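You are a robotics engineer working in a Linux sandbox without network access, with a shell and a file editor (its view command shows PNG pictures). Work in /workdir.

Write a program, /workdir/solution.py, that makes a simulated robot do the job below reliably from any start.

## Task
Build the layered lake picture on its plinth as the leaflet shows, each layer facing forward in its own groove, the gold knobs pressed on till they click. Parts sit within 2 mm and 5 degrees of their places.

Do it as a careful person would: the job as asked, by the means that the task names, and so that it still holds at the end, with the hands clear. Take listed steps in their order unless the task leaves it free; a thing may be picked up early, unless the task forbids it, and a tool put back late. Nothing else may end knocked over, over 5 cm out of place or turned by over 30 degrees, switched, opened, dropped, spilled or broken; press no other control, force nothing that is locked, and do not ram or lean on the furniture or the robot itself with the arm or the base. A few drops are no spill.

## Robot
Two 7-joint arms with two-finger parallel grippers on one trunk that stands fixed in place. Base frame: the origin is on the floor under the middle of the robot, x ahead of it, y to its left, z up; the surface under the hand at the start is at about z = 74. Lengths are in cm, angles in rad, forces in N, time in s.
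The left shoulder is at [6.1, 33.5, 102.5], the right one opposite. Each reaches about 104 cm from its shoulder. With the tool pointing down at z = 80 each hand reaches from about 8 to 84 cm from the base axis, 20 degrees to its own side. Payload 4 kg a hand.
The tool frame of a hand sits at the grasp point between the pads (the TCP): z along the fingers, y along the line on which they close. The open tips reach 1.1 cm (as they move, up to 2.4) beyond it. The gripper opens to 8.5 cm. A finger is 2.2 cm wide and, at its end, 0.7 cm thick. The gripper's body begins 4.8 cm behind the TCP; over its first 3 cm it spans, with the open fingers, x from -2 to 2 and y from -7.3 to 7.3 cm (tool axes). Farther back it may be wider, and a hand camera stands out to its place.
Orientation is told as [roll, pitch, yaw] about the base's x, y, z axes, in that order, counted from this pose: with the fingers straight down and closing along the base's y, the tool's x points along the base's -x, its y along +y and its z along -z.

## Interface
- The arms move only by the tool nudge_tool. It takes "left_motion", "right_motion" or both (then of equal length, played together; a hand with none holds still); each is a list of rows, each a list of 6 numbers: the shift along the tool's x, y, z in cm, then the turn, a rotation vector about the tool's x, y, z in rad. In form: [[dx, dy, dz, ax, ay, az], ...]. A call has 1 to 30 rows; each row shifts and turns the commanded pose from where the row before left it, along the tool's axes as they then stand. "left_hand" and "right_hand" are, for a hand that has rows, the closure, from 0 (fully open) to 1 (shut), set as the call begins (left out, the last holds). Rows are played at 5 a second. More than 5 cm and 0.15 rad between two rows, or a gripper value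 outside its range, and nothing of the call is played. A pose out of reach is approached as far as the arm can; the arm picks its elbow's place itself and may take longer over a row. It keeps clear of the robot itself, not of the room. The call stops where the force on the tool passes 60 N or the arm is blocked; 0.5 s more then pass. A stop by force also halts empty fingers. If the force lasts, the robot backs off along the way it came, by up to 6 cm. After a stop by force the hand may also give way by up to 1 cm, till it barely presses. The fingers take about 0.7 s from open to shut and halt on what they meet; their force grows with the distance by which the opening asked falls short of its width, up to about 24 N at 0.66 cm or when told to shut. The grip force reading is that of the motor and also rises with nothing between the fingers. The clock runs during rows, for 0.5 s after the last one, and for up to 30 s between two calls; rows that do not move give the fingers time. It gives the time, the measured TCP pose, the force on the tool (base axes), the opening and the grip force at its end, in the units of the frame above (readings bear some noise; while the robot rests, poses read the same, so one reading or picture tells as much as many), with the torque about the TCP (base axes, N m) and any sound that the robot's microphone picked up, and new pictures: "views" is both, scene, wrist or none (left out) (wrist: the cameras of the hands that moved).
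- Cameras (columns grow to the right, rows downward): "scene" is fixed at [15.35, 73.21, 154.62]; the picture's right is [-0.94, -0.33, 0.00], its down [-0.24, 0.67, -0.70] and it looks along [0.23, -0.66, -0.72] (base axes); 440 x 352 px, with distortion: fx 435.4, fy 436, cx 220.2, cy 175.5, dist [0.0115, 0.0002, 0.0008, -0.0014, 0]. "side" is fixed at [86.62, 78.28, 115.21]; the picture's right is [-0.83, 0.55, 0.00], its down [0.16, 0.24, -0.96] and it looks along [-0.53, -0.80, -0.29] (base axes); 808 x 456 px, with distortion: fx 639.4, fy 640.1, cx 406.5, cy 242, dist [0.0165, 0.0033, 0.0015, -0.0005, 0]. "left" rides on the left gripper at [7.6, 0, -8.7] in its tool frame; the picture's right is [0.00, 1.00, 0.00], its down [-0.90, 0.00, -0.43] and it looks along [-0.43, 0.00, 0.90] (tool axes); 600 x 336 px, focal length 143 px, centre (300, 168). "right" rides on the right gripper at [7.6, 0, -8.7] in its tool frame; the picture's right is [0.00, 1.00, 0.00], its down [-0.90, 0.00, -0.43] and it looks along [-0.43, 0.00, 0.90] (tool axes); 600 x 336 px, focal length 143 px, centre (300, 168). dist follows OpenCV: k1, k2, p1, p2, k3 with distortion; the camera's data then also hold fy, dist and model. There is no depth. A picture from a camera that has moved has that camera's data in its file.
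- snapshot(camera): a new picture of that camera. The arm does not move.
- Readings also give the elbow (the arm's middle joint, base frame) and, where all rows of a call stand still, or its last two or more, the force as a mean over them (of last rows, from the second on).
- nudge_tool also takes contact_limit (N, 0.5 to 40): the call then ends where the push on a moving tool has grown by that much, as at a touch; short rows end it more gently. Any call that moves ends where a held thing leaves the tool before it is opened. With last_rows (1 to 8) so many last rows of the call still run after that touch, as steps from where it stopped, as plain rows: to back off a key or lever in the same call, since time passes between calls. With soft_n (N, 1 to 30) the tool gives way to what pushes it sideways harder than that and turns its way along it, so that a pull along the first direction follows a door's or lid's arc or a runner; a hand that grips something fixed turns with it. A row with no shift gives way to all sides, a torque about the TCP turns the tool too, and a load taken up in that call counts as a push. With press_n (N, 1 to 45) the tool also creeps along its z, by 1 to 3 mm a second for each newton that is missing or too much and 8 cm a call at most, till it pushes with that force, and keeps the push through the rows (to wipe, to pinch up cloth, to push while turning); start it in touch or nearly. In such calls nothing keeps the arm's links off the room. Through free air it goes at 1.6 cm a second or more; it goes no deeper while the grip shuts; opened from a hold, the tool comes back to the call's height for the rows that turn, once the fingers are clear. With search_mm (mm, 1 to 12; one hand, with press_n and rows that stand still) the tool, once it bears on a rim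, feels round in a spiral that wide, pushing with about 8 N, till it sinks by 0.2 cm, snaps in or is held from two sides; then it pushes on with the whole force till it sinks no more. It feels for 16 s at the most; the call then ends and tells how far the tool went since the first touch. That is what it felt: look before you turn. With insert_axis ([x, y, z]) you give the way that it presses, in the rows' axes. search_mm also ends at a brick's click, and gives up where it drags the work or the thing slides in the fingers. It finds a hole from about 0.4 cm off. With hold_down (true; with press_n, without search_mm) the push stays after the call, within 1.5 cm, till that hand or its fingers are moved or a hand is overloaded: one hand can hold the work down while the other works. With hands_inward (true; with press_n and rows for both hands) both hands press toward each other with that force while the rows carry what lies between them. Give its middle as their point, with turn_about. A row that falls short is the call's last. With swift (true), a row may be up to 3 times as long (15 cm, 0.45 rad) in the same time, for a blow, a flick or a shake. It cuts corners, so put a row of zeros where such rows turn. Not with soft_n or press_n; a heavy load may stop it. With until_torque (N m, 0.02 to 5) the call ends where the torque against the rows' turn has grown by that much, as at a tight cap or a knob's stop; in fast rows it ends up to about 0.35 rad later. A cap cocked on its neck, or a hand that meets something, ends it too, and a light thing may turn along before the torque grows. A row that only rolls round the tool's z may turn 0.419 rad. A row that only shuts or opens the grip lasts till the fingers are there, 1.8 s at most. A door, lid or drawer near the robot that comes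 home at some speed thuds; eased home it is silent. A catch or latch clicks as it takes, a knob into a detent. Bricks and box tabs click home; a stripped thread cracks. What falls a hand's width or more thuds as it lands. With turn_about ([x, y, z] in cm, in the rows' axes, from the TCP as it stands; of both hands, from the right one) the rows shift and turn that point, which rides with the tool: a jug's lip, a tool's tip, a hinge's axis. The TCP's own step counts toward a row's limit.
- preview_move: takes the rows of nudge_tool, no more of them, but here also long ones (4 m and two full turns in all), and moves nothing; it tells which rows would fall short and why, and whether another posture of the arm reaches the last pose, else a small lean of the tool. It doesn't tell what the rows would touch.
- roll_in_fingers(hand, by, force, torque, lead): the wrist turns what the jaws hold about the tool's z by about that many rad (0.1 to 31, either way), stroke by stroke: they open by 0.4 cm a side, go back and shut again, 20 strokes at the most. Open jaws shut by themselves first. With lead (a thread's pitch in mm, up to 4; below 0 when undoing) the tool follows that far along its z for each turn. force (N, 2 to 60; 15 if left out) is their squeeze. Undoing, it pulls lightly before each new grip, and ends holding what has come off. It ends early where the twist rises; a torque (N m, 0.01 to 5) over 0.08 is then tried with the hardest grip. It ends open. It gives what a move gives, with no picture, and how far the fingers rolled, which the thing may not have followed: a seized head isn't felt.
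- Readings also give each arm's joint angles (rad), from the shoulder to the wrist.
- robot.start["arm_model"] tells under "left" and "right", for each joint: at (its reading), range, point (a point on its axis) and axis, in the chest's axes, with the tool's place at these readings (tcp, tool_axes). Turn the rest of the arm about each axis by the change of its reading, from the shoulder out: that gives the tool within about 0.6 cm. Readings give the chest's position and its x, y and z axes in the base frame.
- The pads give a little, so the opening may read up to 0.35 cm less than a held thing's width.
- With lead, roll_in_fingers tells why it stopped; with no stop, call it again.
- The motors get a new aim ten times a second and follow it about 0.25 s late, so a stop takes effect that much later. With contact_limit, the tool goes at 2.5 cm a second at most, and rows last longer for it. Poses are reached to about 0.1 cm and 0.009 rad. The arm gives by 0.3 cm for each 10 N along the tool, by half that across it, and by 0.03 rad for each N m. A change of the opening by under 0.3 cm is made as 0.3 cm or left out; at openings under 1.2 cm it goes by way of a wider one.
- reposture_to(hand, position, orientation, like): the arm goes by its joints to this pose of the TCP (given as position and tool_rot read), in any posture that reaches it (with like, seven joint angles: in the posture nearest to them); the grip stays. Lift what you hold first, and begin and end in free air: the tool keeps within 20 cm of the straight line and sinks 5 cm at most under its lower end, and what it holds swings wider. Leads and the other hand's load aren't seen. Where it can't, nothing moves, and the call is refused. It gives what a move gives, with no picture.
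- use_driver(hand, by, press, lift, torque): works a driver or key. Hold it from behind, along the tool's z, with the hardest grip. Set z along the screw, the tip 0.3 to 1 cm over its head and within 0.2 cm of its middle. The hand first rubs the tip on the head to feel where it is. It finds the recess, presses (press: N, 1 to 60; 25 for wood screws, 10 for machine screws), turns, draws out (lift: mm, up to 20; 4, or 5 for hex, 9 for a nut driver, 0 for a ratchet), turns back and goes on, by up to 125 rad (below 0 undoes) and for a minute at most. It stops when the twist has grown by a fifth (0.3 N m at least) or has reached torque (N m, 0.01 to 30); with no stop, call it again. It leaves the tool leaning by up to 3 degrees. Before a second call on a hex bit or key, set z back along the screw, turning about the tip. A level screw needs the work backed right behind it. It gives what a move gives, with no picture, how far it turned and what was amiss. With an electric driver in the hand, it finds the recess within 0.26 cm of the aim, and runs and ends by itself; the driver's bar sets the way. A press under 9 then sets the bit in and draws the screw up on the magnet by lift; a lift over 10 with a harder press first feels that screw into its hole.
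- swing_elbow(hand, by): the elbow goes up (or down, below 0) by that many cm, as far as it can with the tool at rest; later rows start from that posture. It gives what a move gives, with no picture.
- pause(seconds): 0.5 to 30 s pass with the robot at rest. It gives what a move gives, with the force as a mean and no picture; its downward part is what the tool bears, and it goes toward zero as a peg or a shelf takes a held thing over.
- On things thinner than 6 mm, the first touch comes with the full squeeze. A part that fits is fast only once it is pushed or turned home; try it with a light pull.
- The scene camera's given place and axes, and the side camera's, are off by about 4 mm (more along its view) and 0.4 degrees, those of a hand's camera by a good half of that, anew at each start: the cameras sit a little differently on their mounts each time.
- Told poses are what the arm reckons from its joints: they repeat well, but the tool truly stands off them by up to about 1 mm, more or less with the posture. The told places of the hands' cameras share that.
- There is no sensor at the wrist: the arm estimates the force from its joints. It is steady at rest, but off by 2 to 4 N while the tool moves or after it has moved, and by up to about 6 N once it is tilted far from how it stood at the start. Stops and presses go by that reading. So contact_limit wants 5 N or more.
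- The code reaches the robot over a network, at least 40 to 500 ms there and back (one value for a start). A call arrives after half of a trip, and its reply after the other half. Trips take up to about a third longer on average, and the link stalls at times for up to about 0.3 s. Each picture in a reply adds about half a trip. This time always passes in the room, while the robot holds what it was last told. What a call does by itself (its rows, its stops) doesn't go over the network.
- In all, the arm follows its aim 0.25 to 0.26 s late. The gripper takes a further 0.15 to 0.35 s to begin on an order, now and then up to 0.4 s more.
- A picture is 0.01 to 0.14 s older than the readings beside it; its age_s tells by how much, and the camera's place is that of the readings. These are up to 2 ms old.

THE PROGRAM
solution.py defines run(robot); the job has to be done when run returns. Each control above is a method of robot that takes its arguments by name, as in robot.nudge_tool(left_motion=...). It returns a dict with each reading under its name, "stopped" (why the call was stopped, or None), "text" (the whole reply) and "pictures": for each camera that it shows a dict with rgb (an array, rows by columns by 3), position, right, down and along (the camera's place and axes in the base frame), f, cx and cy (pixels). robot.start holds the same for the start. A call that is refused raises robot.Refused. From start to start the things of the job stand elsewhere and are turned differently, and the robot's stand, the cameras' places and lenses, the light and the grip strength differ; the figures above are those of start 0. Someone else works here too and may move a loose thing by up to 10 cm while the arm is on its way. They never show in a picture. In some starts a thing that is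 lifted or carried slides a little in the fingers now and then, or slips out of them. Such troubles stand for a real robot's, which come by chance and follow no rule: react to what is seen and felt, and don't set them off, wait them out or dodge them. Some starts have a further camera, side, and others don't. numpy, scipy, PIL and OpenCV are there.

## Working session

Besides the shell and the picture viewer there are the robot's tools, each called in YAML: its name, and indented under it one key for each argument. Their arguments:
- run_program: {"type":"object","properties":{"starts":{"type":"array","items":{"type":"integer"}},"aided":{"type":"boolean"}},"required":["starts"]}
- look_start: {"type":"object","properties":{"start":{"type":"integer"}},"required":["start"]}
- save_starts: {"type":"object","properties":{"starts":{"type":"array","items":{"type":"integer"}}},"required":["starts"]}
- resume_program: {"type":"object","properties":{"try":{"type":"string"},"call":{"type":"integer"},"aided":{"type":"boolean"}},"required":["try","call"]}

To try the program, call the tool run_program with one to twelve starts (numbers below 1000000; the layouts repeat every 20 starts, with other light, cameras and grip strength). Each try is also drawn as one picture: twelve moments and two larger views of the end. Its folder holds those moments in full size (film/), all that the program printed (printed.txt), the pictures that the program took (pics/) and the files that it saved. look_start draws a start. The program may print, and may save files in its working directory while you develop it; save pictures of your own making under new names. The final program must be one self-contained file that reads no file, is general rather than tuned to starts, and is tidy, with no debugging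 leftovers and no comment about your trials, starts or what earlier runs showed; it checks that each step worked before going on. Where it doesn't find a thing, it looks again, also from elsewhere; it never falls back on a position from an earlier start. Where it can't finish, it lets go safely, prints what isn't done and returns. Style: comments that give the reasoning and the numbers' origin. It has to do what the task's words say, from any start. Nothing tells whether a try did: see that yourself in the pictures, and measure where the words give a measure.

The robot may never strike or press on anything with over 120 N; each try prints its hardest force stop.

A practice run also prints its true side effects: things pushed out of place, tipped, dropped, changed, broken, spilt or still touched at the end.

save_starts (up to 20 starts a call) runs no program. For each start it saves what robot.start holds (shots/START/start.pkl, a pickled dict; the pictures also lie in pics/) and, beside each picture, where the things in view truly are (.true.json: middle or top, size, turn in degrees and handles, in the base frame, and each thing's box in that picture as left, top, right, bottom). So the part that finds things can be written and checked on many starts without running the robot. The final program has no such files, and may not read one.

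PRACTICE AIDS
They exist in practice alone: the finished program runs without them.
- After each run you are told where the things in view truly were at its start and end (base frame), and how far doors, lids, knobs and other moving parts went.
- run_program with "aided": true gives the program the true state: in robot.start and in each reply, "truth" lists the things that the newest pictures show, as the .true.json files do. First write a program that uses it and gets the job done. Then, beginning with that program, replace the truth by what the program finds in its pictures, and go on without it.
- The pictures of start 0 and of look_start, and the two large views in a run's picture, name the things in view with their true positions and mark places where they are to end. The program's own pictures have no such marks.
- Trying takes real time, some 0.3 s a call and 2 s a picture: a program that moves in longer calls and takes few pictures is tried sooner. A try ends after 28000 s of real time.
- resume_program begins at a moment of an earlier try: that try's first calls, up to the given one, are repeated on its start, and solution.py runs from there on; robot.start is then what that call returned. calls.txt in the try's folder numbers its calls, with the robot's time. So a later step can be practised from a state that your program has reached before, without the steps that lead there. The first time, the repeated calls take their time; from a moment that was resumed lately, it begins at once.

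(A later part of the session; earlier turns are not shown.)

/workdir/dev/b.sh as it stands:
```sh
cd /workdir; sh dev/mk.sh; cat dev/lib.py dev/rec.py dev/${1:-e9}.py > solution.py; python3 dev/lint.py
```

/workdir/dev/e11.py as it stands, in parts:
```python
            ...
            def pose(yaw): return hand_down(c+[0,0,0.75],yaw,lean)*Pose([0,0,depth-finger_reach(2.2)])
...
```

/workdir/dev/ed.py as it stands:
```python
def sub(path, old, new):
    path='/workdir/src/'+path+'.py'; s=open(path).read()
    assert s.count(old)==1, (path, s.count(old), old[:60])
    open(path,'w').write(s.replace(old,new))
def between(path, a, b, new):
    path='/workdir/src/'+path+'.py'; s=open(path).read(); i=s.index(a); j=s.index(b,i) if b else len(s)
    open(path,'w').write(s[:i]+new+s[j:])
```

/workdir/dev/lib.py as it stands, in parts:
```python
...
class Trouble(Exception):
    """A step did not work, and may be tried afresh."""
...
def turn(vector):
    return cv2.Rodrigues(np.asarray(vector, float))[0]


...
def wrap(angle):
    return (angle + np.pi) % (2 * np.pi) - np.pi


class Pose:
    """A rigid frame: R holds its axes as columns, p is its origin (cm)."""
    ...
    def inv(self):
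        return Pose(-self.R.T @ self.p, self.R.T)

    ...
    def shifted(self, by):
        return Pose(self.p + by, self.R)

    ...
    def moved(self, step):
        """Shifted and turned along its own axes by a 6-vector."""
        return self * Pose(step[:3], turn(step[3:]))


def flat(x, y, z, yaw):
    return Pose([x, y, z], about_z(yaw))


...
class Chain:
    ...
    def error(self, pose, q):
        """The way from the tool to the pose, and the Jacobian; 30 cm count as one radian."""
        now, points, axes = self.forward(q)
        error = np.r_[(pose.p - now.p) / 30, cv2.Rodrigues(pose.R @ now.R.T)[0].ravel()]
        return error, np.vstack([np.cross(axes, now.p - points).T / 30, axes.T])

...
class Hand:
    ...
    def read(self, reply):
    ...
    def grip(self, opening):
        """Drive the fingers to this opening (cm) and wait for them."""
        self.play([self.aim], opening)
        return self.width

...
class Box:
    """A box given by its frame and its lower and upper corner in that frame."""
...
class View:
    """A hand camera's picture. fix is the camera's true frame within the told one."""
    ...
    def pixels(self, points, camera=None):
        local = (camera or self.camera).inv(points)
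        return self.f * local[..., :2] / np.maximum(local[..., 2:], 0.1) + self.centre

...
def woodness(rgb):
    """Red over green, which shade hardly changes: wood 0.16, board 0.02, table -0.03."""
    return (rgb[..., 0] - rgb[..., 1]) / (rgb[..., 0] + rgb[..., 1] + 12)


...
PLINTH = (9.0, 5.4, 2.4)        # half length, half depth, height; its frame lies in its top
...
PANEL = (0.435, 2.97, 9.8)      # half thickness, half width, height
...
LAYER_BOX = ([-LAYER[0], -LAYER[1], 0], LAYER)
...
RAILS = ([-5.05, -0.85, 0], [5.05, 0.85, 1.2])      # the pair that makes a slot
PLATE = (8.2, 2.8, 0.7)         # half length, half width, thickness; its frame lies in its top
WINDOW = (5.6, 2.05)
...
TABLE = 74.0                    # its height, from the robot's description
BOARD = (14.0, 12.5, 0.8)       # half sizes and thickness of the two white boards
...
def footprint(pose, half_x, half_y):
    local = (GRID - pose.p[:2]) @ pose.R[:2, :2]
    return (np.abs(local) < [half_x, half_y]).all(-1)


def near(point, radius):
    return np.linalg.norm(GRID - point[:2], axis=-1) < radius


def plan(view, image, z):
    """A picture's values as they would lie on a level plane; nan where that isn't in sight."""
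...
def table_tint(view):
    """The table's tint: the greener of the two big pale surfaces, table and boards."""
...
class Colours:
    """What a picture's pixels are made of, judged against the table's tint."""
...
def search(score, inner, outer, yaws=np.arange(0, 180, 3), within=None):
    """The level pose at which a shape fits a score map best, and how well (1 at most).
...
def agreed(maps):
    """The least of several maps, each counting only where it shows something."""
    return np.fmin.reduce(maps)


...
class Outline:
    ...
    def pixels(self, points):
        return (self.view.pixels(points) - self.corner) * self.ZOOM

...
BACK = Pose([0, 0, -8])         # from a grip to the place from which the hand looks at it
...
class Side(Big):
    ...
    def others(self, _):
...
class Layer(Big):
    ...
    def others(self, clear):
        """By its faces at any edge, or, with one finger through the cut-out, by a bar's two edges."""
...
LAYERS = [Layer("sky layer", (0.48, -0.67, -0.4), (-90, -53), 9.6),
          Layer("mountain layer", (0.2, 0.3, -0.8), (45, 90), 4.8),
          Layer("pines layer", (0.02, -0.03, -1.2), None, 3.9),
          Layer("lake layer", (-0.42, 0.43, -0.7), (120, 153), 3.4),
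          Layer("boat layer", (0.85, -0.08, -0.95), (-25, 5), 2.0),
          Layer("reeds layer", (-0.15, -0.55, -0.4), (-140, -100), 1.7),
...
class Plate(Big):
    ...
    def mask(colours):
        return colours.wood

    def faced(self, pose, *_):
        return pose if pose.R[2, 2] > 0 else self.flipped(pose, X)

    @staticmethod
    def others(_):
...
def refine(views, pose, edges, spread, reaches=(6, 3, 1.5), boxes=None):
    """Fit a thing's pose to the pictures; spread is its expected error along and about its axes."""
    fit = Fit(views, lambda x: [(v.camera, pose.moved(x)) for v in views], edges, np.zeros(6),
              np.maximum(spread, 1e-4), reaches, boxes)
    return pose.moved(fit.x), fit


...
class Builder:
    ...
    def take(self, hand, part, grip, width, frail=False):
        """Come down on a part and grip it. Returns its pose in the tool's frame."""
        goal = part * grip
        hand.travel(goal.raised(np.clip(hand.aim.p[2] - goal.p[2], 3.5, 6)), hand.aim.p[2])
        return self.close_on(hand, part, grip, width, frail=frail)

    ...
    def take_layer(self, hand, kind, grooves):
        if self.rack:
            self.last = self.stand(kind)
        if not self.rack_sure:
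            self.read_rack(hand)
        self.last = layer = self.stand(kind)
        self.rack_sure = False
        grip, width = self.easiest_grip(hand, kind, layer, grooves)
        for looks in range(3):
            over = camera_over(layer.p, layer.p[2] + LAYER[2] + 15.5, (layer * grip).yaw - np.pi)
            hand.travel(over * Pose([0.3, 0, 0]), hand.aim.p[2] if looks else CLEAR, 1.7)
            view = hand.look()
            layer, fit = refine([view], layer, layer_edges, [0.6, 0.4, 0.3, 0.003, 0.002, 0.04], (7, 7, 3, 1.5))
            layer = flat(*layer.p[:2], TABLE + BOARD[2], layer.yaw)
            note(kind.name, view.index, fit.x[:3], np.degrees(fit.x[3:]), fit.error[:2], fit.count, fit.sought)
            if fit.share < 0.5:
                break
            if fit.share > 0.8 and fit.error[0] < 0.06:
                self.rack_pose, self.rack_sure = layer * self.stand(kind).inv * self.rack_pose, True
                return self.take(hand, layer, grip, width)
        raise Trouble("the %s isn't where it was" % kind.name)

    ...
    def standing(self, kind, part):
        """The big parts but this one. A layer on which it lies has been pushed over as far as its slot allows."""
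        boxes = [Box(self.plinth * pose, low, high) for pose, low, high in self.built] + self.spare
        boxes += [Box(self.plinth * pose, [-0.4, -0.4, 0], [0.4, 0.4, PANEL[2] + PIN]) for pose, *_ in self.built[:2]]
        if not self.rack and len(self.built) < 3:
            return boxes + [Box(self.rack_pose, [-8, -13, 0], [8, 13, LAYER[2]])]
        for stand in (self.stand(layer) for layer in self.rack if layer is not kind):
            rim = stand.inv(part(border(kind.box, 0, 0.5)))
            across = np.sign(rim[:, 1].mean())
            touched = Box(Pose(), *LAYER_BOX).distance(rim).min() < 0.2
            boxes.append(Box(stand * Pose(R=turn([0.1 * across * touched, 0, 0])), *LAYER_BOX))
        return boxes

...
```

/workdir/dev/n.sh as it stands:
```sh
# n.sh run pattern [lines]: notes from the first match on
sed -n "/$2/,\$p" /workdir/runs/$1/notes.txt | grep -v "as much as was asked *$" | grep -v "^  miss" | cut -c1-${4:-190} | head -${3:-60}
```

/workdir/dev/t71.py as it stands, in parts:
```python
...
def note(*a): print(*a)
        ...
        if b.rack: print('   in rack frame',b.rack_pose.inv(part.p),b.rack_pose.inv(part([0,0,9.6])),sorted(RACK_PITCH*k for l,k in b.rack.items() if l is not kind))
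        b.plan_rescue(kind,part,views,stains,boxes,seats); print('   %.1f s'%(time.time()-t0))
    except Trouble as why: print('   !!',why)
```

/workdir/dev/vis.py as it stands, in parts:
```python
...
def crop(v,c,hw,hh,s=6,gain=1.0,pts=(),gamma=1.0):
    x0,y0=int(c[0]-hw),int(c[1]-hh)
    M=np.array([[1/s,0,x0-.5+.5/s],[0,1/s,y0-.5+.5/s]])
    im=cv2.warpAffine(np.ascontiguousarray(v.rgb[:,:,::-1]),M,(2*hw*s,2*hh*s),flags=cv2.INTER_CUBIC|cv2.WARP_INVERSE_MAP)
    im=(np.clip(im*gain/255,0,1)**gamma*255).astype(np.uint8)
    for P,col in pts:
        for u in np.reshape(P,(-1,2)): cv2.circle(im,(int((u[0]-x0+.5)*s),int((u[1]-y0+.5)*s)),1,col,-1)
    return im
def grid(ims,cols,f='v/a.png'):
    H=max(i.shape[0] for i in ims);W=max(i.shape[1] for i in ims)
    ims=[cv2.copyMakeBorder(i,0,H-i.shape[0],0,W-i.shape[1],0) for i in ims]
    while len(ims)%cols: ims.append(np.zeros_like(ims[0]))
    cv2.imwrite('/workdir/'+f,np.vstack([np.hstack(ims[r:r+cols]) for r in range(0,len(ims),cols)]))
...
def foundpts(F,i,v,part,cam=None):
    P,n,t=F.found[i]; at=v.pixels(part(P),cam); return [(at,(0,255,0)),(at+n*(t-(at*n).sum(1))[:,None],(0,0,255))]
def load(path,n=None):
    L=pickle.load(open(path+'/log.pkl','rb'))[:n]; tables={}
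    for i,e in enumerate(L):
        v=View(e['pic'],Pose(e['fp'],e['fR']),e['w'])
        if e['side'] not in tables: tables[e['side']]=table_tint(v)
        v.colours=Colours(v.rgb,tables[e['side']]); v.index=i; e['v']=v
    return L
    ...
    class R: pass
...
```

```bash
cd /workdir && cat > dev/t75.py <<'E'
exec(open('/workdir/dev/vis.py').read())
rng=np.random.default_rng(1)
def case(run,idx,name,grip=None,usual=None):
    L=LL[run]; kind=[l for l in LAYERS if l.name==name][0]; views=[L[i]['v'] for i in idx]
    e=L[idx[-1]]; aim=Pose(e['ap'],e['aR']); c=np.array([t for t in e['truth'] if t['name']==name][0]['centre'])
    if usual is not None: gs=[kind.usual[usual]]
    else: gs=[g for g in kind.others(lambda _:True) if np.allclose(g.pose.p,grip[0],atol=.02) and np.allclose(g.pose.R[:,2],grip[1],atol=.02)]
    part=min((aim*BACK.inv*g.pose.inv for g in gs),key=lambda p:np.linalg.norm(p(kind.middle)-c))
    part=part.shifted(c-part(kind.middle))
    for lab,cue in (('any',lambda v:any_change),('own',None)):
        if cue: kind.cue=cue
        else: del kind.cue
        errs=[];sh=[]; rng=np.random.default_rng(1)
        for k in range(12):
            g=part.moved(np.r_[rng.normal(size=3)*[.3,.3,.5],rng.normal(size=3)*0.02])
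            p,fit=refine(views,g,kind.edges,[0.3]*3+[0.04]*3,(8,4,2,1.5))
            errs.append(part.R.T@(p(kind.middle)-c)); sh.append(fit.share)
        errs=np.array(errs); print(run,idx,name,lab,'med',np.median(errs,0),'max',np.abs(errs).max(0),'share %.2f'%np.median(sh))
LL={r:load('runs/%s_start8'%r) for r in ('028','026')}
case('028',[20,21,22],'boat layer',([-5.96,2.19,4.37],[0,-.9,-.43]))
case('028',[24,25,26],'boat layer',usual=3)
case('028',[45,46,47],'reeds layer',([2.9,0,-.44],[-.64,0,.76]))
case('028',[49,50,51],'reeds layer',usual=3)
case('026',[51,52,53],'boat layer',([5.96,-1.95,3.9],[0,1,0]))
case('026',[55,56,57],'boat layer',usual=2)
case('026',[79,80,81],'boat layer',([-5.96,-1.95,3.33],[0,1,0]))
case('026',[91,92,93],'boat layer',([4.05,-1.95,9.12],[0,1,0]))
# the leaning reeds
L=LL['028']
for i in (30,31):
    v=L[i]['v']; t=[t for t in L[i]['truth'] if 'reeds' in t['name']][0]; print(t['centre'],t['tilt'])
    lay=flat(46.8,23.8,74.8,np.radians(-88))
    for lean in (0,0.1,-0.1):
        p,fit=refine([v],lay*Pose(R=turn([lean,0,0])),layer_edges,[0.6, 0.4, 0.3, 0.003, 0.002, 0.04], (7, 7, 3, 1.5))
        print(i,lean,fit.x[:3],np.degrees(fit.x[3:]),fit.error[:2],fit.count,fit.sought)
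E
python3 dev/t75.py
```

```text
028 [20, 21, 22] boat layer any med [ 0.01  0.52 -0.35] max [0.15 1.27 1.03] share 0.69
028 [20, 21, 22] boat layer own med [ 0.   -0.17 -0.08] max [0.   0.18 0.08] share 0.91
028 [24, 25, 26] boat layer any med [-0.04  0.07  0.02] max [0.6  0.08 0.13] share 0.85
028 [24, 25, 26] boat layer own med [-0.03  0.07  0.14] max [0.04 0.07 0.16] share 0.93
028 [45, 46, 47] reeds layer any med [-0.26  0.12  1.46] max [0.27 0.12 1.46] share 0.70
028 [45, 46, 47] reeds layer own med [-0.25  0.11  0.04] max [0.28 0.11 0.04] share 0.72
028 [49, 50, 51] reeds layer any med [-0.36 -0.13 -0.3 ] max [0.38 0.13 0.3 ] share 0.85
028 [49, 50, 51] reeds layer own med [ 0.08 -0.12 -0.31] max [0.09 0.12 0.32] share 0.90
026 [51, 52, 53] boat layer any med [-0.15  0.1  -0.03] max [0.15 0.29 0.86] share 0.99
026 [51, 52, 53] boat layer own med [-0.13  0.06  0.01] max [0.13 0.06 0.01] share 0.99
026 [55, 56, 57] boat layer any med [ 0.06 -0.05 -0.1 ] max [0.72 0.15 0.73] share 0.92
026 [55, 56, 57] boat layer own med [ 0.05 -0.05 -0.09] max [0.06 0.06 0.1 ] share 0.95
026 [79, 80, 81] boat layer any med [-0.03  0.54 -0.02] max [0.48 0.96 0.26] share 0.80
026 [79, 80, 81] boat layer own med [ 0.2   0.09 -0.02] max [0.2  0.09 0.02] share 1.00
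026 [91, 92, 93] boat layer any med [0.05 0.1  0.08] max [0.32 0.59 0.88] share 1.00
026 [91, 92, 93] boat layer own med [0.04 0.06 0.08] max [0.04 0.06 0.09] share 1.00
[46.4, 23.8, 79.6] 6
30 0 [-0.22 -0.88  0.07] [ 0.04 -0.    0.03] [0.11 0.03] 22 40
30 0.1 [-0.07 -0.01 -0.21] [-0.08 -0.01 -0.03] [0.02 0.03] 40 40
30 -0.1 [ 1.44 -0.6  -0.07] [0.01 0.01 4.66] [0.07 0.03] 19 40
[46.4, 23.8, 79.6] 6
31 0 [-0.11 -0.9  -0.28] [0.03 0.   0.1 ] [0.02 0.03] 28 38
31 0.1 [-0.11 -0.01 -0.24] [-0.11 -0.01  0.09] [0.02 0.03] 40 40
31 -0.1 [ 0.59 -0.98  0.07] [ 0.01 -0.    4.95] [0.07 0.03] 20 40
```

```bash
cd /workdir && python3 - <<'E'
exec(open('/workdir/dev/ed.py').read())
sub('m_builder','''            layer, fit = refine([view], layer, layer_edges, [0.6, 0.4, 0.3, 0.003, 0.002, 0.04], (7, 7, 3, 1.5))
            layer = flat(*layer.p[:2], TABLE + BOARD[2], layer.yaw)
            note(kind.name, view.index, fit.x[:3], np.degrees(fit.x[3:]), fit.error[:2], fit.count, fit.sought)
''','''            fits = [(*refine([view], layer * leaning(lean), layer_edges, [0.6, 0.4, 0.3, 0.003, 0.002, 0.04], (7, 7, 3, 1.5)), lean)
                    for lean in (0, 1, -1)]
            layer, fit, lean = max(fits, key=lambda found: found[1].share - 0.15 * abs(found[2]))
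            layer = flat(*layer.p[:2], TABLE + BOARD[2], layer.yaw)
            note(kind.name, view.index, fit.x[:3], np.degrees(fit.x[3:]), fit.error[:2], fit.count, fit.sought, lean or "")
''')
sub('m_builder','''                return self.take(hand, layer, grip, width)
        raise Trouble("the %s isn't where it was" % kind.name)''','''                return self.take(hand, layer * leaning(lean), grip, width)
        raise Trouble("the %s isn't where it was" % kind.name)''')
sub('d_models','''PLATE = (8.2, 2.8, 0.7) ''','''

def leaning(way):
    """A layer that was brushed leans by 0.1 rad to the front (1) or the back (-1) of its slot."""
    return Pose(R=turn([0.1 * way, 0, 0]))


PLATE = (8.2, 2.8, 0.7) ''')
sub('n_rescue','Box(stand * Pose(R=turn([0.1 * across * touched, 0, 0])), *LAYER_BOX)','Box(stand * leaning(across * touched), *LAYER_BOX)')
sub('g_fallen','''        return colours.wood

''','''        return colours.wood

    def cue(self, view):
        return lambda rgb: 3 * woodness(rgb)

''')
E
sh dev/b.sh e16; python3 dev/t71.py 2>&1 | grep -v "sought\|in rack\| s$" | cut -c1-130 | paste - - - | cut -c1-230
```

```text
never used: ['TRUTH', 'build', 'os', 'run', 'truth']
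ARGS read 2561
unused in run {'calls'}
unused in cue {'view'}
unused in cue {'view'}
== 0 boat layer	  found 0 [40.89 23.95 78.31] tilt 41 yaw -92 362 366	  plan cost 27.4 left [5.96 2.19 4.37] [ 0.   -0.9  -0.43] 0.97 tilt 23 2
== 1 lake layer	  found 0 [44.63 23.57 80.06] tilt 9 yaw -92 277 339	  plan cost 14.8 left [3.  0.  9.2] [ 0.  0. -1.] 0.3 tilt 9 None
== 2 lake layer	  found 0 [32.57 22.63 79.56] tilt 1 yaw -89 228 333	  plan cost 15.2 left [3.  0.  9.2] [ 0.  0. -1.] 0.3 tilt 1 None
== 4 pines layer	  found 0 [47.61 18.83 79.33] tilt 18 yaw -91 304 386	  plan cost 31.2 left [ 6.57  0.   10.52] [-0.54  0.   -0.84] 0.3 tilt 38 2
== 6 boat layer	  found 0 [54.37 18.73 78.17] tilt 44 yaw -91 361 365	  plan cost 22.8 right [3.  0.  9.2] [ 0.  0. -1.] 0.3 tilt 44 None
== 7 pines layer	  found 0 [52.64 12.31 80.32] tilt 21 yaw -90 310 364	  plan cost 37.7 right [ 6.57  0.   10.52] [-0.54  0.   -0.84] 0.3 tilt 39 2
== 8 boat layer	  found 0 [50.45 23.97 78.35] tilt 58 yaw -88 390 395	  plan cost 24.8 left [-5.96  2.19  4.37] [ 0.   -0.9  -0.43] 0.97 tilt 6 3
== 10 reeds layer	  found 0 [42.46 14.66 75.8 ] tilt 94 yaw -92 382 386	  plan cost 24.3 left [ 5.96 -1.95  3.9 ] [0. 1. 0.] 0.97 tilt 7 2
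== 13 boat layer	  found 0 [42.64 33.45 78.53] tilt 59 yaw -90 368 380	  plan cost 24.6 left [-5.96  2.19  4.37] [ 0.   -0.9  -0.43] 0.97 tilt 6 3
== 15 reeds layer	  found 0 [43.11 31.33 75.75] tilt 98 yaw -94 372 372	  plan cost 32.6 left [-5.96 -2.19  5.16] [0.   0.9  0.43] 0.97 tilt 19 2
== 30 mountain layer	  found 0 [36.7  14.34 79.28] tilt 18 yaw -93 298 345	  plan cost 26.9 right [6.57 0.   8.79] [-0.54  0.   -0.84] 0.3 tilt 37 2
== 0plate top plate	  found 0 [ 35.87 -14.97  75.11] tilt 1 yaw -139 408 424	  plan cost 13.0 left [0.   0.   1.16] [ 0.  0. -1.] 5.6 tilt 1 None
== 0side side	  found 0 [47.83 -0.   75.71] tilt 92 yaw 65 126 214	  plan cost 22.6 right [1.53 0.   1.5 ] [-1.  0.  0.] 6.0 tilt 17 1
== 1plate top plate	  found 0 [ 55.36 -20.6   77.29] tilt 68 yaw 20 338 424	  plan cost 25.0 left [ 6.6   3.   -0.35] [ 0. -1.  0.] 0.7 tilt 22 1
== 2plate top plate	  found 0 [ 44.94 -30.03  75.7 ] tilt 7 yaw -178 314 333	  plan cost 1.3 right [0.   0.   1.16] [ 0.  0. -1.] 5.6 tilt 7 None
== 2side side	  found 0 [ 45.72 -12.12  75.63] tilt 97 yaw 38 186 241	  plan cost 21.8 right [-1.01  0.    1.5 ] [1. 0. 0.] 6.0 tilt 10 0
== 4plate top plate	  found 0 [ 39.89 -27.09  80.85] tilt 45 yaw 31 369 424	  plan cost 32.9 left [ 8.63  1.15 -0.35] [-0.88 -0.48  0.  ] 0.7 tilt 51 1
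== 4side side	  found 0 [ 44.76 -17.93  77.58] tilt 82 yaw -113 162 208	  plan cost 21.6 left [-1.01  0.    1.5 ] [1. 0. 0.] 6.0 tilt 10 1
== 7plate top plate	  found 0 [ 44.4  -46.39  75.85] tilt 2 yaw -179 424 424	  plan cost 0.5 right [0.   0.   0.66] [ 0.  0. -1.] 5.6 tilt 2 None
== 7side side	  found 0 [ 58.56 -23.13  78.93] tilt 84 yaw 78 92 234	  plan cost 21.3 right [0.26 2.86 1.5 ] [ 0. -1.  0.] 1.4 tilt 7 1
== 8plate top plate	  found 0 [ 48.92 -36.32  75.88] tilt 1 yaw 1 421 424	  plan cost 0.6 right [0.   0.   0.66] [ 0.  0. -1.] 5.6 tilt 1 None
== 8side side	  found 0 [58.08 -9.78 76.88] tilt 94 yaw 46 165 304	  plan cost 21.9 right [1.53 0.   1.5 ] [-1.  0.  0.] 6.0 tilt 5 1
== 13plate top plate	  found 0 [ 40.42 -25.96  75.94] tilt 0 yaw 5 411 424	  plan cost 0.7 right [0.   0.   0.66] [ 0.  0. -1.] 5.6 tilt 0 None
== 15plate top plate	  found 0 [ 38.03 -11.22  81.02] tilt 47 yaw 164 385 424	  plan cost 33.8 right [-8.63  1.15 -0.35] [ 0.88 -0.48  0.  ] 0.7 tilt 54 1
```

resume_program:
  try: "022_start15"
  call: 102
  aided: true

```text
start 15: the program ran to its end; ended at 696 s after 223 calls; force stops 0; side effects: none; picture: runs/029_start15/film.png
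truly, at the start (base frame, cm): picture plinth middle [38.6, 9.6, 75.2], turned 9.0 degrees; grooved frame side middle [46.5, -11.2, 81.5], turned -90.0 degrees; grooved frame side middle [46.5, -18.2, 81.5], turned -90.0 degrees; window mount middle [30.8, 32.2, 79.6], turned -94.0 degrees; reeds layer middle [38.4, 31.7, 79.6], turned -94.0 degrees; boat layer middle [46.0, 31.2, 79.6], turned -94.0 degrees; lake layer middle [27.0, 32.5, 79.6], turned -94.0 degrees; pines layer middle [49.7, 30.9, 79.6], turned -94.0 degrees; mountain layer middle [34.6, 32.0, 79.6], turned -94.0 degrees; sky layer middle [42.2, 31.4, 79.6], turned -94.0 degrees; open top plate middle [39.0, -26.3, 75.9], turned 0.0 degrees; pegged paper rose middle [38.9, -4.7, 74.8], turned -22.0 degrees; pegged paper rose middle [47.1, -1.3, 75.3], turned -145.0 degrees; gold knob middle [22.6, -10.1, 74.9], turned 88.0 degrees; gold knob middle [28.5, -8.1, 75.8], turned -158.0 degrees; lake picture leaflet middle [68.5, 0.4, 87.3], turned -85.0 degrees
truly, at the end (base frame, cm): picture plinth middle [38.6, 9.5, 75.2], turned 9.0 degrees; grooved frame side middle [45.0, 11.9, 81.5], turned -171.0 degrees; grooved frame side middle [31.8, 9.9, 81.5], turned 9.0 degrees; window mount middle [38.8, 8.5, 81.2], turned 9.0 degrees; reeds layer middle [38.6, 9.3, 81.2], turned 9.0 degrees; boat layer middle [51.4, 72.3, 74.6], turned 119.0 degrees; lake layer middle [45.4, 75.4, 74.4], turned 72.0 degrees; pines layer middle [42.6, 73.0, 74.1], turned 55.0 degrees; mountain layer middle [50.7, 56.0, 74.4], turned 75.0 degrees; sky layer middle [43.3, 55.0, 74.1], turned 82.0 degrees; open top plate middle [38.8, -25.6, 75.9], turned -4.0 degrees; pegged paper rose middle [41.3, -2.7, 74.8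], turned 107.0 degrees; pegged paper rose middle [47.1, -1.3, 75.3], turned -145.0 degrees; gold knob middle [22.6, -10.1, 74.9], turned 88.0 degrees; gold knob middle [29.6, -6.9, 75.8], turned -161.0 degrees; picture layer board middle [38.4, 31.7, 75.0], turned -94.0 degrees
!! set_side the side isn't where it was
!! set_side no side stands on the board
!! set_layer the right arm refused a move: it found no way there; nothing moved
done
```

resume_program:
  try: "022_start4"
  call: 73
  aided: true

```text
start 4: the program ran to its end; ended at 425 s after 165 calls; force stops 0; side effects: none; picture: runs/030_start4/film.png
truly, at the start (base frame, cm): picture plinth middle [42.7, -3.2, 75.2], turned 119.0 degrees; grooved frame side middle [46.5, -22.0, 81.5], turned -91.0 degrees; grooved frame side middle [46.4, -29.0, 81.5], turned -91.0 degrees; window mount middle [31.4, 23.5, 79.6], turned -90.0 degrees; reeds layer middle [39.0, 23.5, 79.6], turned -90.0 degrees; boat layer middle [46.6, 23.5, 79.6], turned -90.0 degrees; lake layer middle [27.6, 23.5, 79.6], turned -90.0 degrees; pines layer middle [50.4, 23.5, 79.6], turned -90.0 degrees; mountain layer middle [35.2, 23.5, 79.6], turned -90.0 degrees; sky layer middle [42.8, 23.5, 79.6], turned -90.0 degrees; open top plate middle [38.8, -36.9, 75.9], turned -1.0 degrees; pegged paper rose middle [30.1, -19.9, 76.4], turned -35.0 degrees; pegged paper rose middle [40.1, -23.4, 76.1], turned 178.0 degrees; gold knob middle [26.5, -30.8, 75.8], turned 90.0 degrees; gold knob middle [29.0, -10.8, 75.0], turned 160.0 degrees; lake picture leaflet middle [67.5, -10.8, 87.3], turned -82.0 degrees
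truly, at the end (base frame, cm): picture plinth middle [42.6, -3.2, 75.2], turned 119.0 degrees; grooved frame side middle [38.2, 2.0, 81.5], turned -61.0 degrees; grooved frame side middle [44.7, -9.7, 81.5], turned 119.0 degrees; window mount middle [31.4, 23.5, 79.6], turned -90.0 degrees; reeds layer middle [39.0, 23.5, 79.6], turned -90.0 degrees; boat layer middle [46.2, 23.5, 79.6], turned -90.0 degrees; lake layer middle [41.4, -3.9, 81.2], turned 119.0 degrees; pines layer middle [40.7, -4.3, 81.2], turned 119.0 degrees; mountain layer middle [61.3, 46.9, 74.1], turned 86.0 degrees; sky layer middle [32.8, 48.0, 74.1], turned 84.0 degrees; open top plate middle [38.8, -36.9, 75.9], turned -1.0 degrees; pegged paper rose middle [30.1, -19.9, 76.4], turned -35.0 degrees; pegged paper rose middle [40.1, -23.4, 76.1], turned 178.0 degrees; gold knob middle [26.5, -30.8, 75.8], turned 90.0 degrees; gold knob middle [29.0, -10.8, 75.0], turned 160.0 degrees; lake picture leaflet middle [67.5, -10.8, 87.3], turned -82.0 degrees
done
```

```bash
cd /workdir; sh dev/n.sh 029_start15 "== set_side" 150 200; echo; sh dev/n.sh 030_start4 "== set_layer" 60 200
```

```text
== set_side [] right 0 t228
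   before swing [ 0.47  0.34  1.17  1.63 -0.32  1.39 -0.05]
   #2 t234 swing r {'hand': 'right', 'by': 30} [ 42.55 -47.54 105.18] F [ 0.5 -0.7  0. ] w 8.52 right hand out of reach, approached as far as the arm can: row 1 [-0.04  0.21  0.44  1.61 -0.09  1.33 -0
  board [ 38.8 -18.6  74.8] 0.0 0.8358151316642761
  side [ 46.3 -11.1  76.4] 0.37 [0.11 0.41]
  side [ 46.6 -18.   76.4] 0.31 [0.16 0.29]
side seen 2 [ 0.1   0.15 -0.02] [-0.06  0.04  1.94] 75 80
  gripped 1.39 29 N [ 0.05 -0.02 -0.05]
  ~true in hand 3 grooved frame side [-0.02 -0.12  4.09] tilt 1
  ~true in hand 4 grooved frame side [-0.18 -0.09  4.03] tilt 1
  plinth 4 [-0.08 -0.29 -0.05] -0.03 [0.02 0.01] 156 170
  rim -0.05
  fed [0. 0. 0.] [-0.01  0.03  0.13] 1.22 1.30
  plinth 5 [ 0.01  0.06 -0.05] -0.06 [0.01 0.01] 162 175
  side top 5 [ 0.11 -0.05 -0.16] 33 44
== set_side [] right 27 t286
  board [ 39.1 -18.9  74.8] 0.0 0.8382676243782043
  side [ 46.6 -18.   76.4] 0.46 [0.19 0.31]
side seen 8 [ 0.21 -0.17 -0.  ] [-0.07  0.13  2.15] 48 80
side seen 9 [ 0.01  0.04 -0.01] [-0.08  0.05  0.34] 57 80
side seen 10 [-0.01  0.02 -0.01] [-0.04  0.04 -0.05] 47 80
!! set_side the side isn't where it was 37 
== set_side [] right 39 t306
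  board [ 38.8 -18.6  74.8] 0.0 0.8551156520843506
!! set_side no side stands on the board 43 
== set_side [] right 45 t314
  sought side 4 [ 46.55 -18.03  81.41] tilt 177 cost 0.17
  sought side 4 [ 46.42 -18.12  81.45] tilt 3 cost 0.12
  found 22 [ 46.35 -18.32  81.15] tilt 1 yaw -94 177 304
  plan cost 0.2 left [0.26 0.   9.19] [ 0.  0. -1.] 1.4 tilt 1 None
  near 3 25 [-0.49  0.09 -0.43] [-1.55  1.52 -2.08] [0.02 0.04 0.07] 143 216
  gripped 1.51 30 N [-0.08 -0.07 -0.12]
  ~true in hand 26 grooved frame side [ 0.13 -0.1   3.58] tilt 0
  ~true in hand 27 grooved frame side [0.26 0.08 3.62] tilt 2
  plinth 27 [ 0.    0.15 -0.11] -0.17 [0.01 0.02] 109 113
  rim -0.49
  ~true in hand 28 grooved frame side [0.22 0.04 3.68] tilt 2
  slid 28 0.25 -2.3 11 12
  rim -0.06
  fed [0. 0. 0.] [0.03 0.02 0.06] 1.28 1.30
  plinth 29 [ 0.01 -0.02 -0.08] 0.06 [0.01 0.01] 164 174
  side top 29 [ 0.06  0.03 -0.08] 34 44
== set_layer ['reeds layer'] left 91 t412
  sought reeds layer 4 [43.14 31.34 76.01] tilt 96 cost 0.00
  sought reeds layer 4 [43.05 31.48 75.94] tilt 97 cost 0.00
  found 37 [43.1  31.35 75.79] tilt 97 yaw -94 438 440
  plan cost 32.4 left [-5.96 -2.19  5.16] [0.   0.9  0.43] 0.97 tilt 19 2
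   #109 t459 repos l {'hand': 'left'} [ 41.14  31.78 104.71] F [1.4 1.6 1.5] w 2.21  [ 0.12 -0.11  0.03  2.01  0.09  0.91 -0.04]
  near 3 40 [ 0.03 -0.    0.03] [-0.25  0.09 -0.1 ] [0.01 0.03 0.01] 287 287
  gripped 0.84 28 N [-0.   -0.01  0.04]
  ~true in hand 41 reeds layer [-1.16  6.08  1.54] tilt 97
  near 3 44 [ 0.36 -0.26 -0.13] [-0.06 -0.3  -1.54] [0.05 0.02 0.02] 187 227
  gripped 0.29 23 N [0.05 0.02 0.03]
  ~true in hand 45 reeds layer [1.28 0.02 4.67] tilt 65
!! set_layer the right arm refused a move: it found no way there; nothing moved 137 
  ~true in hand 46 reeds layer [ 1.36 -0.02  4.66] tilt 65
   #140 t517 repos r {'hand': 'right'} [ 22.47   9.36 108.76] F [-0.2 -1.2 -0.3] w 0.29  [ 1.48  0.23 -0.01  1.56  0.46  1.27  1.68]
== set_layer ['reeds layer'] left 145 t529
  sought reeds layer 4 [24.37  4.4  75.17] tilt 86 cost 0.05
  sought reeds layer 4 [24.3   4.33 75.2 ] tilt 90 cost 0.05
  found 54 [24.12  4.41 75.38] tilt 90 yaw 8 428 440
  plan cost 25.0 right [4.05 1.95 9.12] [ 0. -1.  0.] 0.97 tilt 11 2
  near 3 57 [-0.04 -0.18  0.14] [-0.17  0.44 -0.43] [0.01 0.02 0.01] 308 330
  gripped 1.01 29 N [-0.03 -0.04  0.03]
  ~true in hand 58 reeds layer [4.05 4.38 1.77] tilt 90
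  near 3 61 [-0.12  0.14  0.08] [-0.04 -0.37  0.62] [0.03 0.01 0.03] 264 268
  gripped 0.29 24 N [-0.01 -0.05  0.02]
  ~true in hand 62 reeds layer [1.15 0.07 4.81] tilt 50
   #193 t642 repos l {'hand': 'left'} [ 36.3   16.77 108.69] F [ 0.   1.1 -1. ] w 0.29  [ 0.8  -0.13 -0.02  1.95  0.41  1.09  2.03]
  ~true in hand 63 reeds layer [ 1.23 -0.02  4.85] tilt 0
  plinth 63 [-0.03  0.07 -0.01] -0.00 [0.05 0.03] 80 95
  slid 63 -0.00 -0.9 5 5
  slid 63 -0.00 -0.9 5 5
  give 0.00 0.00 False
  give -0.02 -0.00 False
  give 0.05 -0.11 False
  give -0.07 0.00 False
  plinth 64 [ 0.03 -0.07 -0.07] -0.18 [0.03 0.01] 123 135
== set_layer ['window mount'] left 204 t659
window mount 65 [-0.04  0.01 -0.17] [-0.   -0.   -0.01] [0.02 0.03] 38 38 
  gripped 0.29 24 N [ 0.02 -0.05 -0.09]
  ~true in hand 66 window mount [0.08 0.02 4.5 ] tilt 0
  ~true in hand 67 window mount [-0.05  0.06  4.53] tilt 0
  plinth 67 [ 0.08  0.06 -0.05] -0.12 [0.01 0.02] 117 127
  slid 67 -0.00 -0.2 5 5
  slid 67 -0.00 -0.2 5 5
  give 0.00 0.00 False
  give -0.02 -0.00 False
  give 0.00 -0.11 False
  give -0.01 -0.11 False
  plinth 68 [-0.03 -0.05 -0.  ] 0.02 [0.01 0.01] 147 153

== set_layer ['pines layer'] left 63 t237
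  sought pines layer 4 [47.58 18.72 79.88] tilt 18 cost 0.14
  sought pines layer 4 [47.6  18.64 79.68] tilt 19 cost 0.12
  found 21 [47.58 18.83 79.36] tilt 18 yaw -91 297 440
  plan cost 30.8 left [ 6.57  0.   10.52] [-0.54  0.   -0.84] 0.3 tilt 37 2
   before swing [ 1.49  1.    1.25  1.47 -0.3   1.23 -2.01]
   #84 t282 swing l {'hand': 'left', 'by': 30} [48.34  7.91 92.8 ] F [0.2 1.2 0.4] w 1.4 left hand out of reach, approached as far as the arm can: row 1 [ 1.09  0.72  0.35  1.45  0.4   1.25 -2.61]
  near 3 24 [ 0.02  0.04 -0.13] [0.27 0.09 0.16] [0.03 0.02 0.05] 153 202
  gripped 0.27 27 N [-0.03 -0.02 -0.  ]
  ~true in hand 25 pines layer [ 2.52 -0.01  8.27] tilt 18
  near 3 28 [ 0.56 -0.19 -0.08] [ 0.01 -0.32  0.23] [0.04 0.01 0.03] 258 291
  gripped 0.27 25 N [0.01 0.02 0.02]
  ~true in hand 29 pines layer [1.47 0.08 4.46] tilt 4
  ~true in hand 30 pines layer [1.46 0.12 4.48] tilt 0
  plinth 30 [ 0.13  0.1  -0.  ] 0.38 [0.05 0.03] 78 95
  slid 30 -0.00 -0.7 5 5
  slid 30 -0.00 -0.7 5 5
  give 0.00 0.00 False
  give 0.06 0.00 False
  give -0.01 0.00 False
  give -0.04 -0.11 False
  ends [np.float64(2.5875207846352737), np.float64(0.00753671188742544)]
  ends [np.float64(0.08752078463527369), np.float64(0.08753671188743795)]
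  plinth 31 [-0.04 -0.1  -0.15] -0.22 [0.01 0.01] 176 179
== set_layer ['lake layer'] left 146 t392
lake layer 32 [ 0.15  0.01 -0.18] [-0.   -0.   -0.11] [0.02 0.03] 38 38 
  gripped 0.24 25 N [-0.08  0.01  0.  ]
  ~true in hand 33 lake layer [0.14 0.1  4.37] tilt 0
  ~true in hand 34 lake layer [ 0.03 -0.08  5.49] tilt 0
  plinth 34 [-0.17  0.12 -0.04] -0.30 [0.01 0.02] 127 142
  slid 34 0.00 0.2 5 5
  slid 34 0.00 0.2 5 5
  give 0.00 0.00 False
  give 0.04 0.00 False
  give 0.04 0.00 False
  give 0.01 0.00 False
  plinth 35 [-0.   -0.05 -0.03] -0.01 [0.01 0.01] 174 180
```

```bash
cd /workdir && grep -n "teal" bak/src_0800/e_plan.py | head -3; grep -n -A2 "def teal" bak/src_0800/e_plan.py; ls runs | tr '\n' ' '; cat > dev/t76.py <<'E'
exec(open('/workdir/dev/vis.py').read())
L=load('runs/029_start15',16); ims=[]
for i in (2,8,9,10):
    e=L[i]; v=e['v']; ts=[t for t in e['truth'] if 'side' in t['name']]; t=min(ts,key=lambda t:np.linalg.norm(np.array(t['centre'][:2])-v.tool.p[:2]))
    side=flat(*t['centre'][:2],76.4,np.radians(t['yaw'])); side=side*Pose([-0.26,0,0])
    p,fit=refine([v],side,side_edges,[0.4,0.4,0.05,0.003,0.003,0.08]); print(t['centre'],t['yaw'],fit.x,fit.count,fit.sought)
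    ims.append(crop(v,v.pixels(side([0,0,6])),30,55,5,1.3,foundpts(fit,0,v,p)))
grid(ims,4)
E
python3 dev/t76.py
```

```text
74:    def teal(self):
131:    """Sides standing in their holders: a teal top, either side of the pin, over a dark column."""
133:    maps = [np.nan_to_num(plan(v, v.colours.teal, top - 0.1)) for v in views]
74:    def teal(self):
75-        return (self.red < -0.05) & (self.light < -0.15) & (np.abs(self.blue) < 0.25)
76-
002_start0 003_start0 004_start0 005_start0 006_start13 006_start18 006_start2 006_start6 007_start0 007_start13 007_start6 008_start0 008_start13 008_start6 009_start10 009_start13 009_start15 009_start18 009_start2 009_start6 010_start10 010_start13 010_start15 010_start18 010_start2 010_start6 011_start22 011_start24 011_start26 011_start30 011_start33 011_start35 011_start37 011_start38 012_start22 012_start24 012_start33 012_start37 012_start46 012_start55 012_start58 013_start37 014_start37 015_start13 015_start15 015_start18 015_start2 015_start24 015_start37 015_start4 015_start6 016_start1 016_start10 016_start13 016_start15 016_start18 016_start2 016_start22 016_start24 016_start33 016_start6 016_start7 016_start8 017_start10 017_start13 017_start18 017_start2 017_start22 017_start24 017_start6 018_start1 018_start2 018_start21 018_start41 019_start100 019_start101 019_start103 019_start105 019_start107 019_start108 019_start109 019_start111 019_start112 019_start114 020_start1 020_start2 020_start21 020_start6 021_start200 021_start201 021_start203 021_start204 021_start205 021_start207 021_start208 021_start209 021_start211 021_start212 021_start214 021_start216 022_start0 022_start1 022_start10 022_start13 022_start15 022_start18 022_start2 022_start30 022_start4 022_start6 022_start7 022_start8 023_start10 024_start10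 025_start0 025_start1 025_start13 025_start15 025_start2 025_start4 025_start7 025_start8 026_start8 027_start13 027_start8 028_start8 029_start15 030_start4 [46.5, -11.2, 81.5] -90.0 [ 0.25 -0.05 -0.02 -0.    0.    0.03] 74 80
[46.5, -18.3, 81.5] -90.0 [ 0.17 -0.08 -0.   -0.    0.    0.04] 47 80
[46.5, -18.3, 81.5] -90.0 [ 0.2  -0.04 -0.01 -0.    0.    0.04] 55 80
[46.5, -18.3, 81.5] -90.0 [ 0.19 -0.03 -0.01 -0.    0.    0.04] 46 80
```

View /workdir/v/a.png

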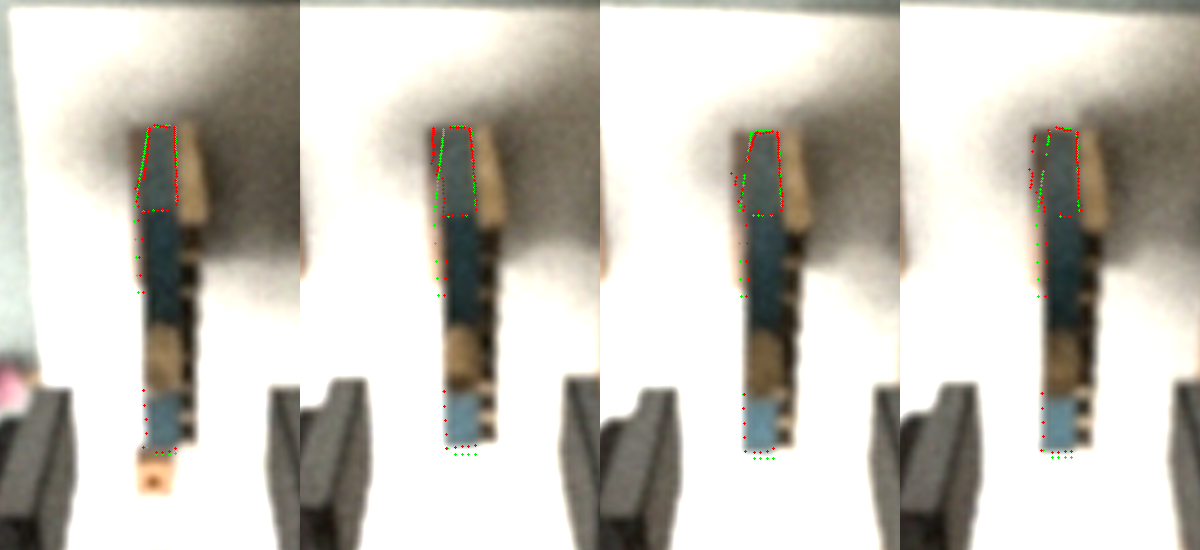

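```bash
cd /workdir && grep -H "^side seen" runs/0{16,17,18,19,2}*/notes.txt | awk '{split($1,a,"/"); s=$(NF-1)/$NF; if (s<0.85) printf "%s:%.2f ", a[2], s; n++} END {print "\n" n}'; grep -H "^  side \[" runs/0{16,17,18,19,2}*/notes.txt | sed 's/.*runs.//; s/.notes.txt:  side \[[^]]*\]//' | awk '{if ($2<0.5) printf "%s:%s ", $1,$2; n++} END {print "\n" n}'
```

```text
016_start13:0.74 017_start13:0.72 017_start13:0.73 017_start13:0.72 017_start13:0.78 021_start200:0.81 021_start200:0.29 021_start200:0.34 021_start200:0.28 021_start200:0.35 021_start205:0.80 021_start205:0.84 021_start212:0.85 025_start0:0.80 025_start1:0.54 025_start1:0.46 025_start15:0.28 025_start2:0.84 029_start15:0.60 029_start15:0.71 029_start15:0.59 
78
016_start1:0.44 016_start1:0.44 016_start15:0.42 016_start33:0.42 017_start13:0.30 017_start18:0.39 021_start204:0.49 021_start204:0.48 021_start205:0.48 025_start1:0.45 025_start15:0.48 025_start15:0.42 025_start2:0.48 027_start13:0.49 028_start8:0.48 029_start15:0.37 029_start15:0.31 029_start15:0.46 
113
```

```bash
cd /workdir && cat > dev/t77.py <<'E'
exec(open('/workdir/dev/vis.py').read())
import os
if not os.path.exists('dev/sides.pkl'):
    D=[]
    for r in sorted(glob.glob('runs/0[12]*_start*')):
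        if int(r[5:8])<15 or not os.path.exists(r+'/log.pkl'): continue
        L=pickle.load(open(r+'/log.pkl','rb'))
        if not L: continue
        e0=[e for e in L if e['side']=='right']
        if not e0: continue
        try: table=table_tint(View(e0[0]['pic'],Pose(),e0[0]['w']))
        except Exception: continue
        T={}
        for i,e in enumerate(L[:30]):
            if e['truth'] and 'board_views' in e['tag'] or 'look_down' in e['tag']:
                pass
        for i in range(len(L)-2):
            a,b,c=L[i:i+3]
            if a['side']=='right' and 'look_down' in a['tag'] and 'look_down' in b['tag'] and c['tag'].startswith(('take_side','fetch_side','set_side')) and b['truth']:
                D.append((r[5:],i,table,[{k:e[k] for k in ('pic','fp','fR','w','truth')} for e in (a,b,c)]))
    for d in D:
        for e in d[3]: e['pic']['rgb']=np.asarray(e['pic']['rgb'],np.uint8)
    pickle.dump(D,open('dev/sides.pkl','wb'))
D=pickle.load(open('dev/sides.pkl','rb')); print(len(D))
def mk(e,table):
    v=View(e['pic'],Pose(e['fp'],e['fR']),e['w']); v.colours=Colours(v.rgb,table); return v
def scores(views,within,grow):
    top = TABLE + PLINTH[2] + PANEL[2]
    maps = [np.nan_to_num(plan(v, grow(v.colours.teal), top - 0.1)) for v in views]
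    maps += [plan(v, ~v.colours.plain | (v.colours.light < -0.25), top - down) for v in views for down in (4, 8)]
    score, found = 2 * agreed(maps) - 1, []
    within = within & ndimage.binary_dilation(score > 0, iterations=8)
    while within.any() and len(found) < 3:
        pose, fit = search(score, [(0, s * 1.9, PANEL[0], 1.1) for s in (-1, 1)], [(0, s * 2.5, PANEL[0] + 1.2, 1.7) for s in (-1, 1)], np.arange(0, 180, 3), within)
        within &= ~near(pose.p, 5); found.append((pose,fit))
    return found
if __name__=='__main__':
  G={'none':lambda m:m,'cross':ndimage.binary_dilation}
  for name,grow in G.items():
    T=[];F=[];Er=[]
    for r,i,table,E in D:
        views=[mk(e,table) for e in E[:2]]
        ts=[t for t in E[1]['truth'] if 'side' in t['name']]; bd=[t for e in E for t in e['truth'] if t['name']=='picture frame board']
        if not bd: continue
        board=flat(*bd[0]['centre'][:2],74.8,np.radians(bd[0]['yaw']+90)); w=footprint(board,*BOARD[:2])
        ts=[t for t in ts if t['tilt']<4 and (np.abs(board.inv(t['centre'])[:2])<BOARD[:2]).all()]
        fs=scores(views,w,grow)
        for t in ts:
            m=[(f,np.linalg.norm(p.p[:2]-t['centre'][:2]),abs(wrap(2*(p.yaw-np.radians(t['yaw']))))/2) for p,f in fs if np.linalg.norm(p.p[:2]-t['centre'][:2])<1.5]
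            T.append((round(m[0][0],2) if m else 0,r)); Er+= [m[0][1:]] if m else []
        F+=[(round(f,2),r) for p,f in fs if all(np.linalg.norm(p.p[:2]-t['centre'][:2])>1.5 for t in ts)]
    print(name,len(T),'true',sorted(T)[:8],'med',np.median([t[0] for t in T]),'\n  false',sorted(F)[-5:],'err',np.max(Er,0),np.mean(Er,0))
E
time python3 dev/t77.py
```

```text
87
none 133 true [(0.39, '017_start18'), (0.39, '029_start15'), (0.4, '015_start15'), (0.42, '016_start15'), (0.42, '025_start15'), (0.42, '029_start15'), (0.44, '015_start15'), (0.44, '015_start37')] med 0.55 
  false [(0.45, '025_start1'), (0.76, '021_start200'), (0.77, '021_start200'), (0.77, '021_start200'), (0.78, '021_start200')] err [0.72 0.07] [0.33 0.01]
cross 133 true [(0.47, '029_start15'), (0.57, '015_start15'), (0.6, '015_start2'), (0.6, '015_start37'), (0.62, '017_start13'), (0.64, '016_start22'), (0.64, '016_start33'), (0.64, '021_start205')] med 0.74 
  false [(0.61, '025_start1'), (0.72, '021_start200'), (0.72, '021_start200'), (0.72, '021_start200'), (0.72, '021_start200')] err [0.57 0.07] [0.33 0.01]
real	0m49.400s
user	0m46.266s
sys	0m3.488s
```

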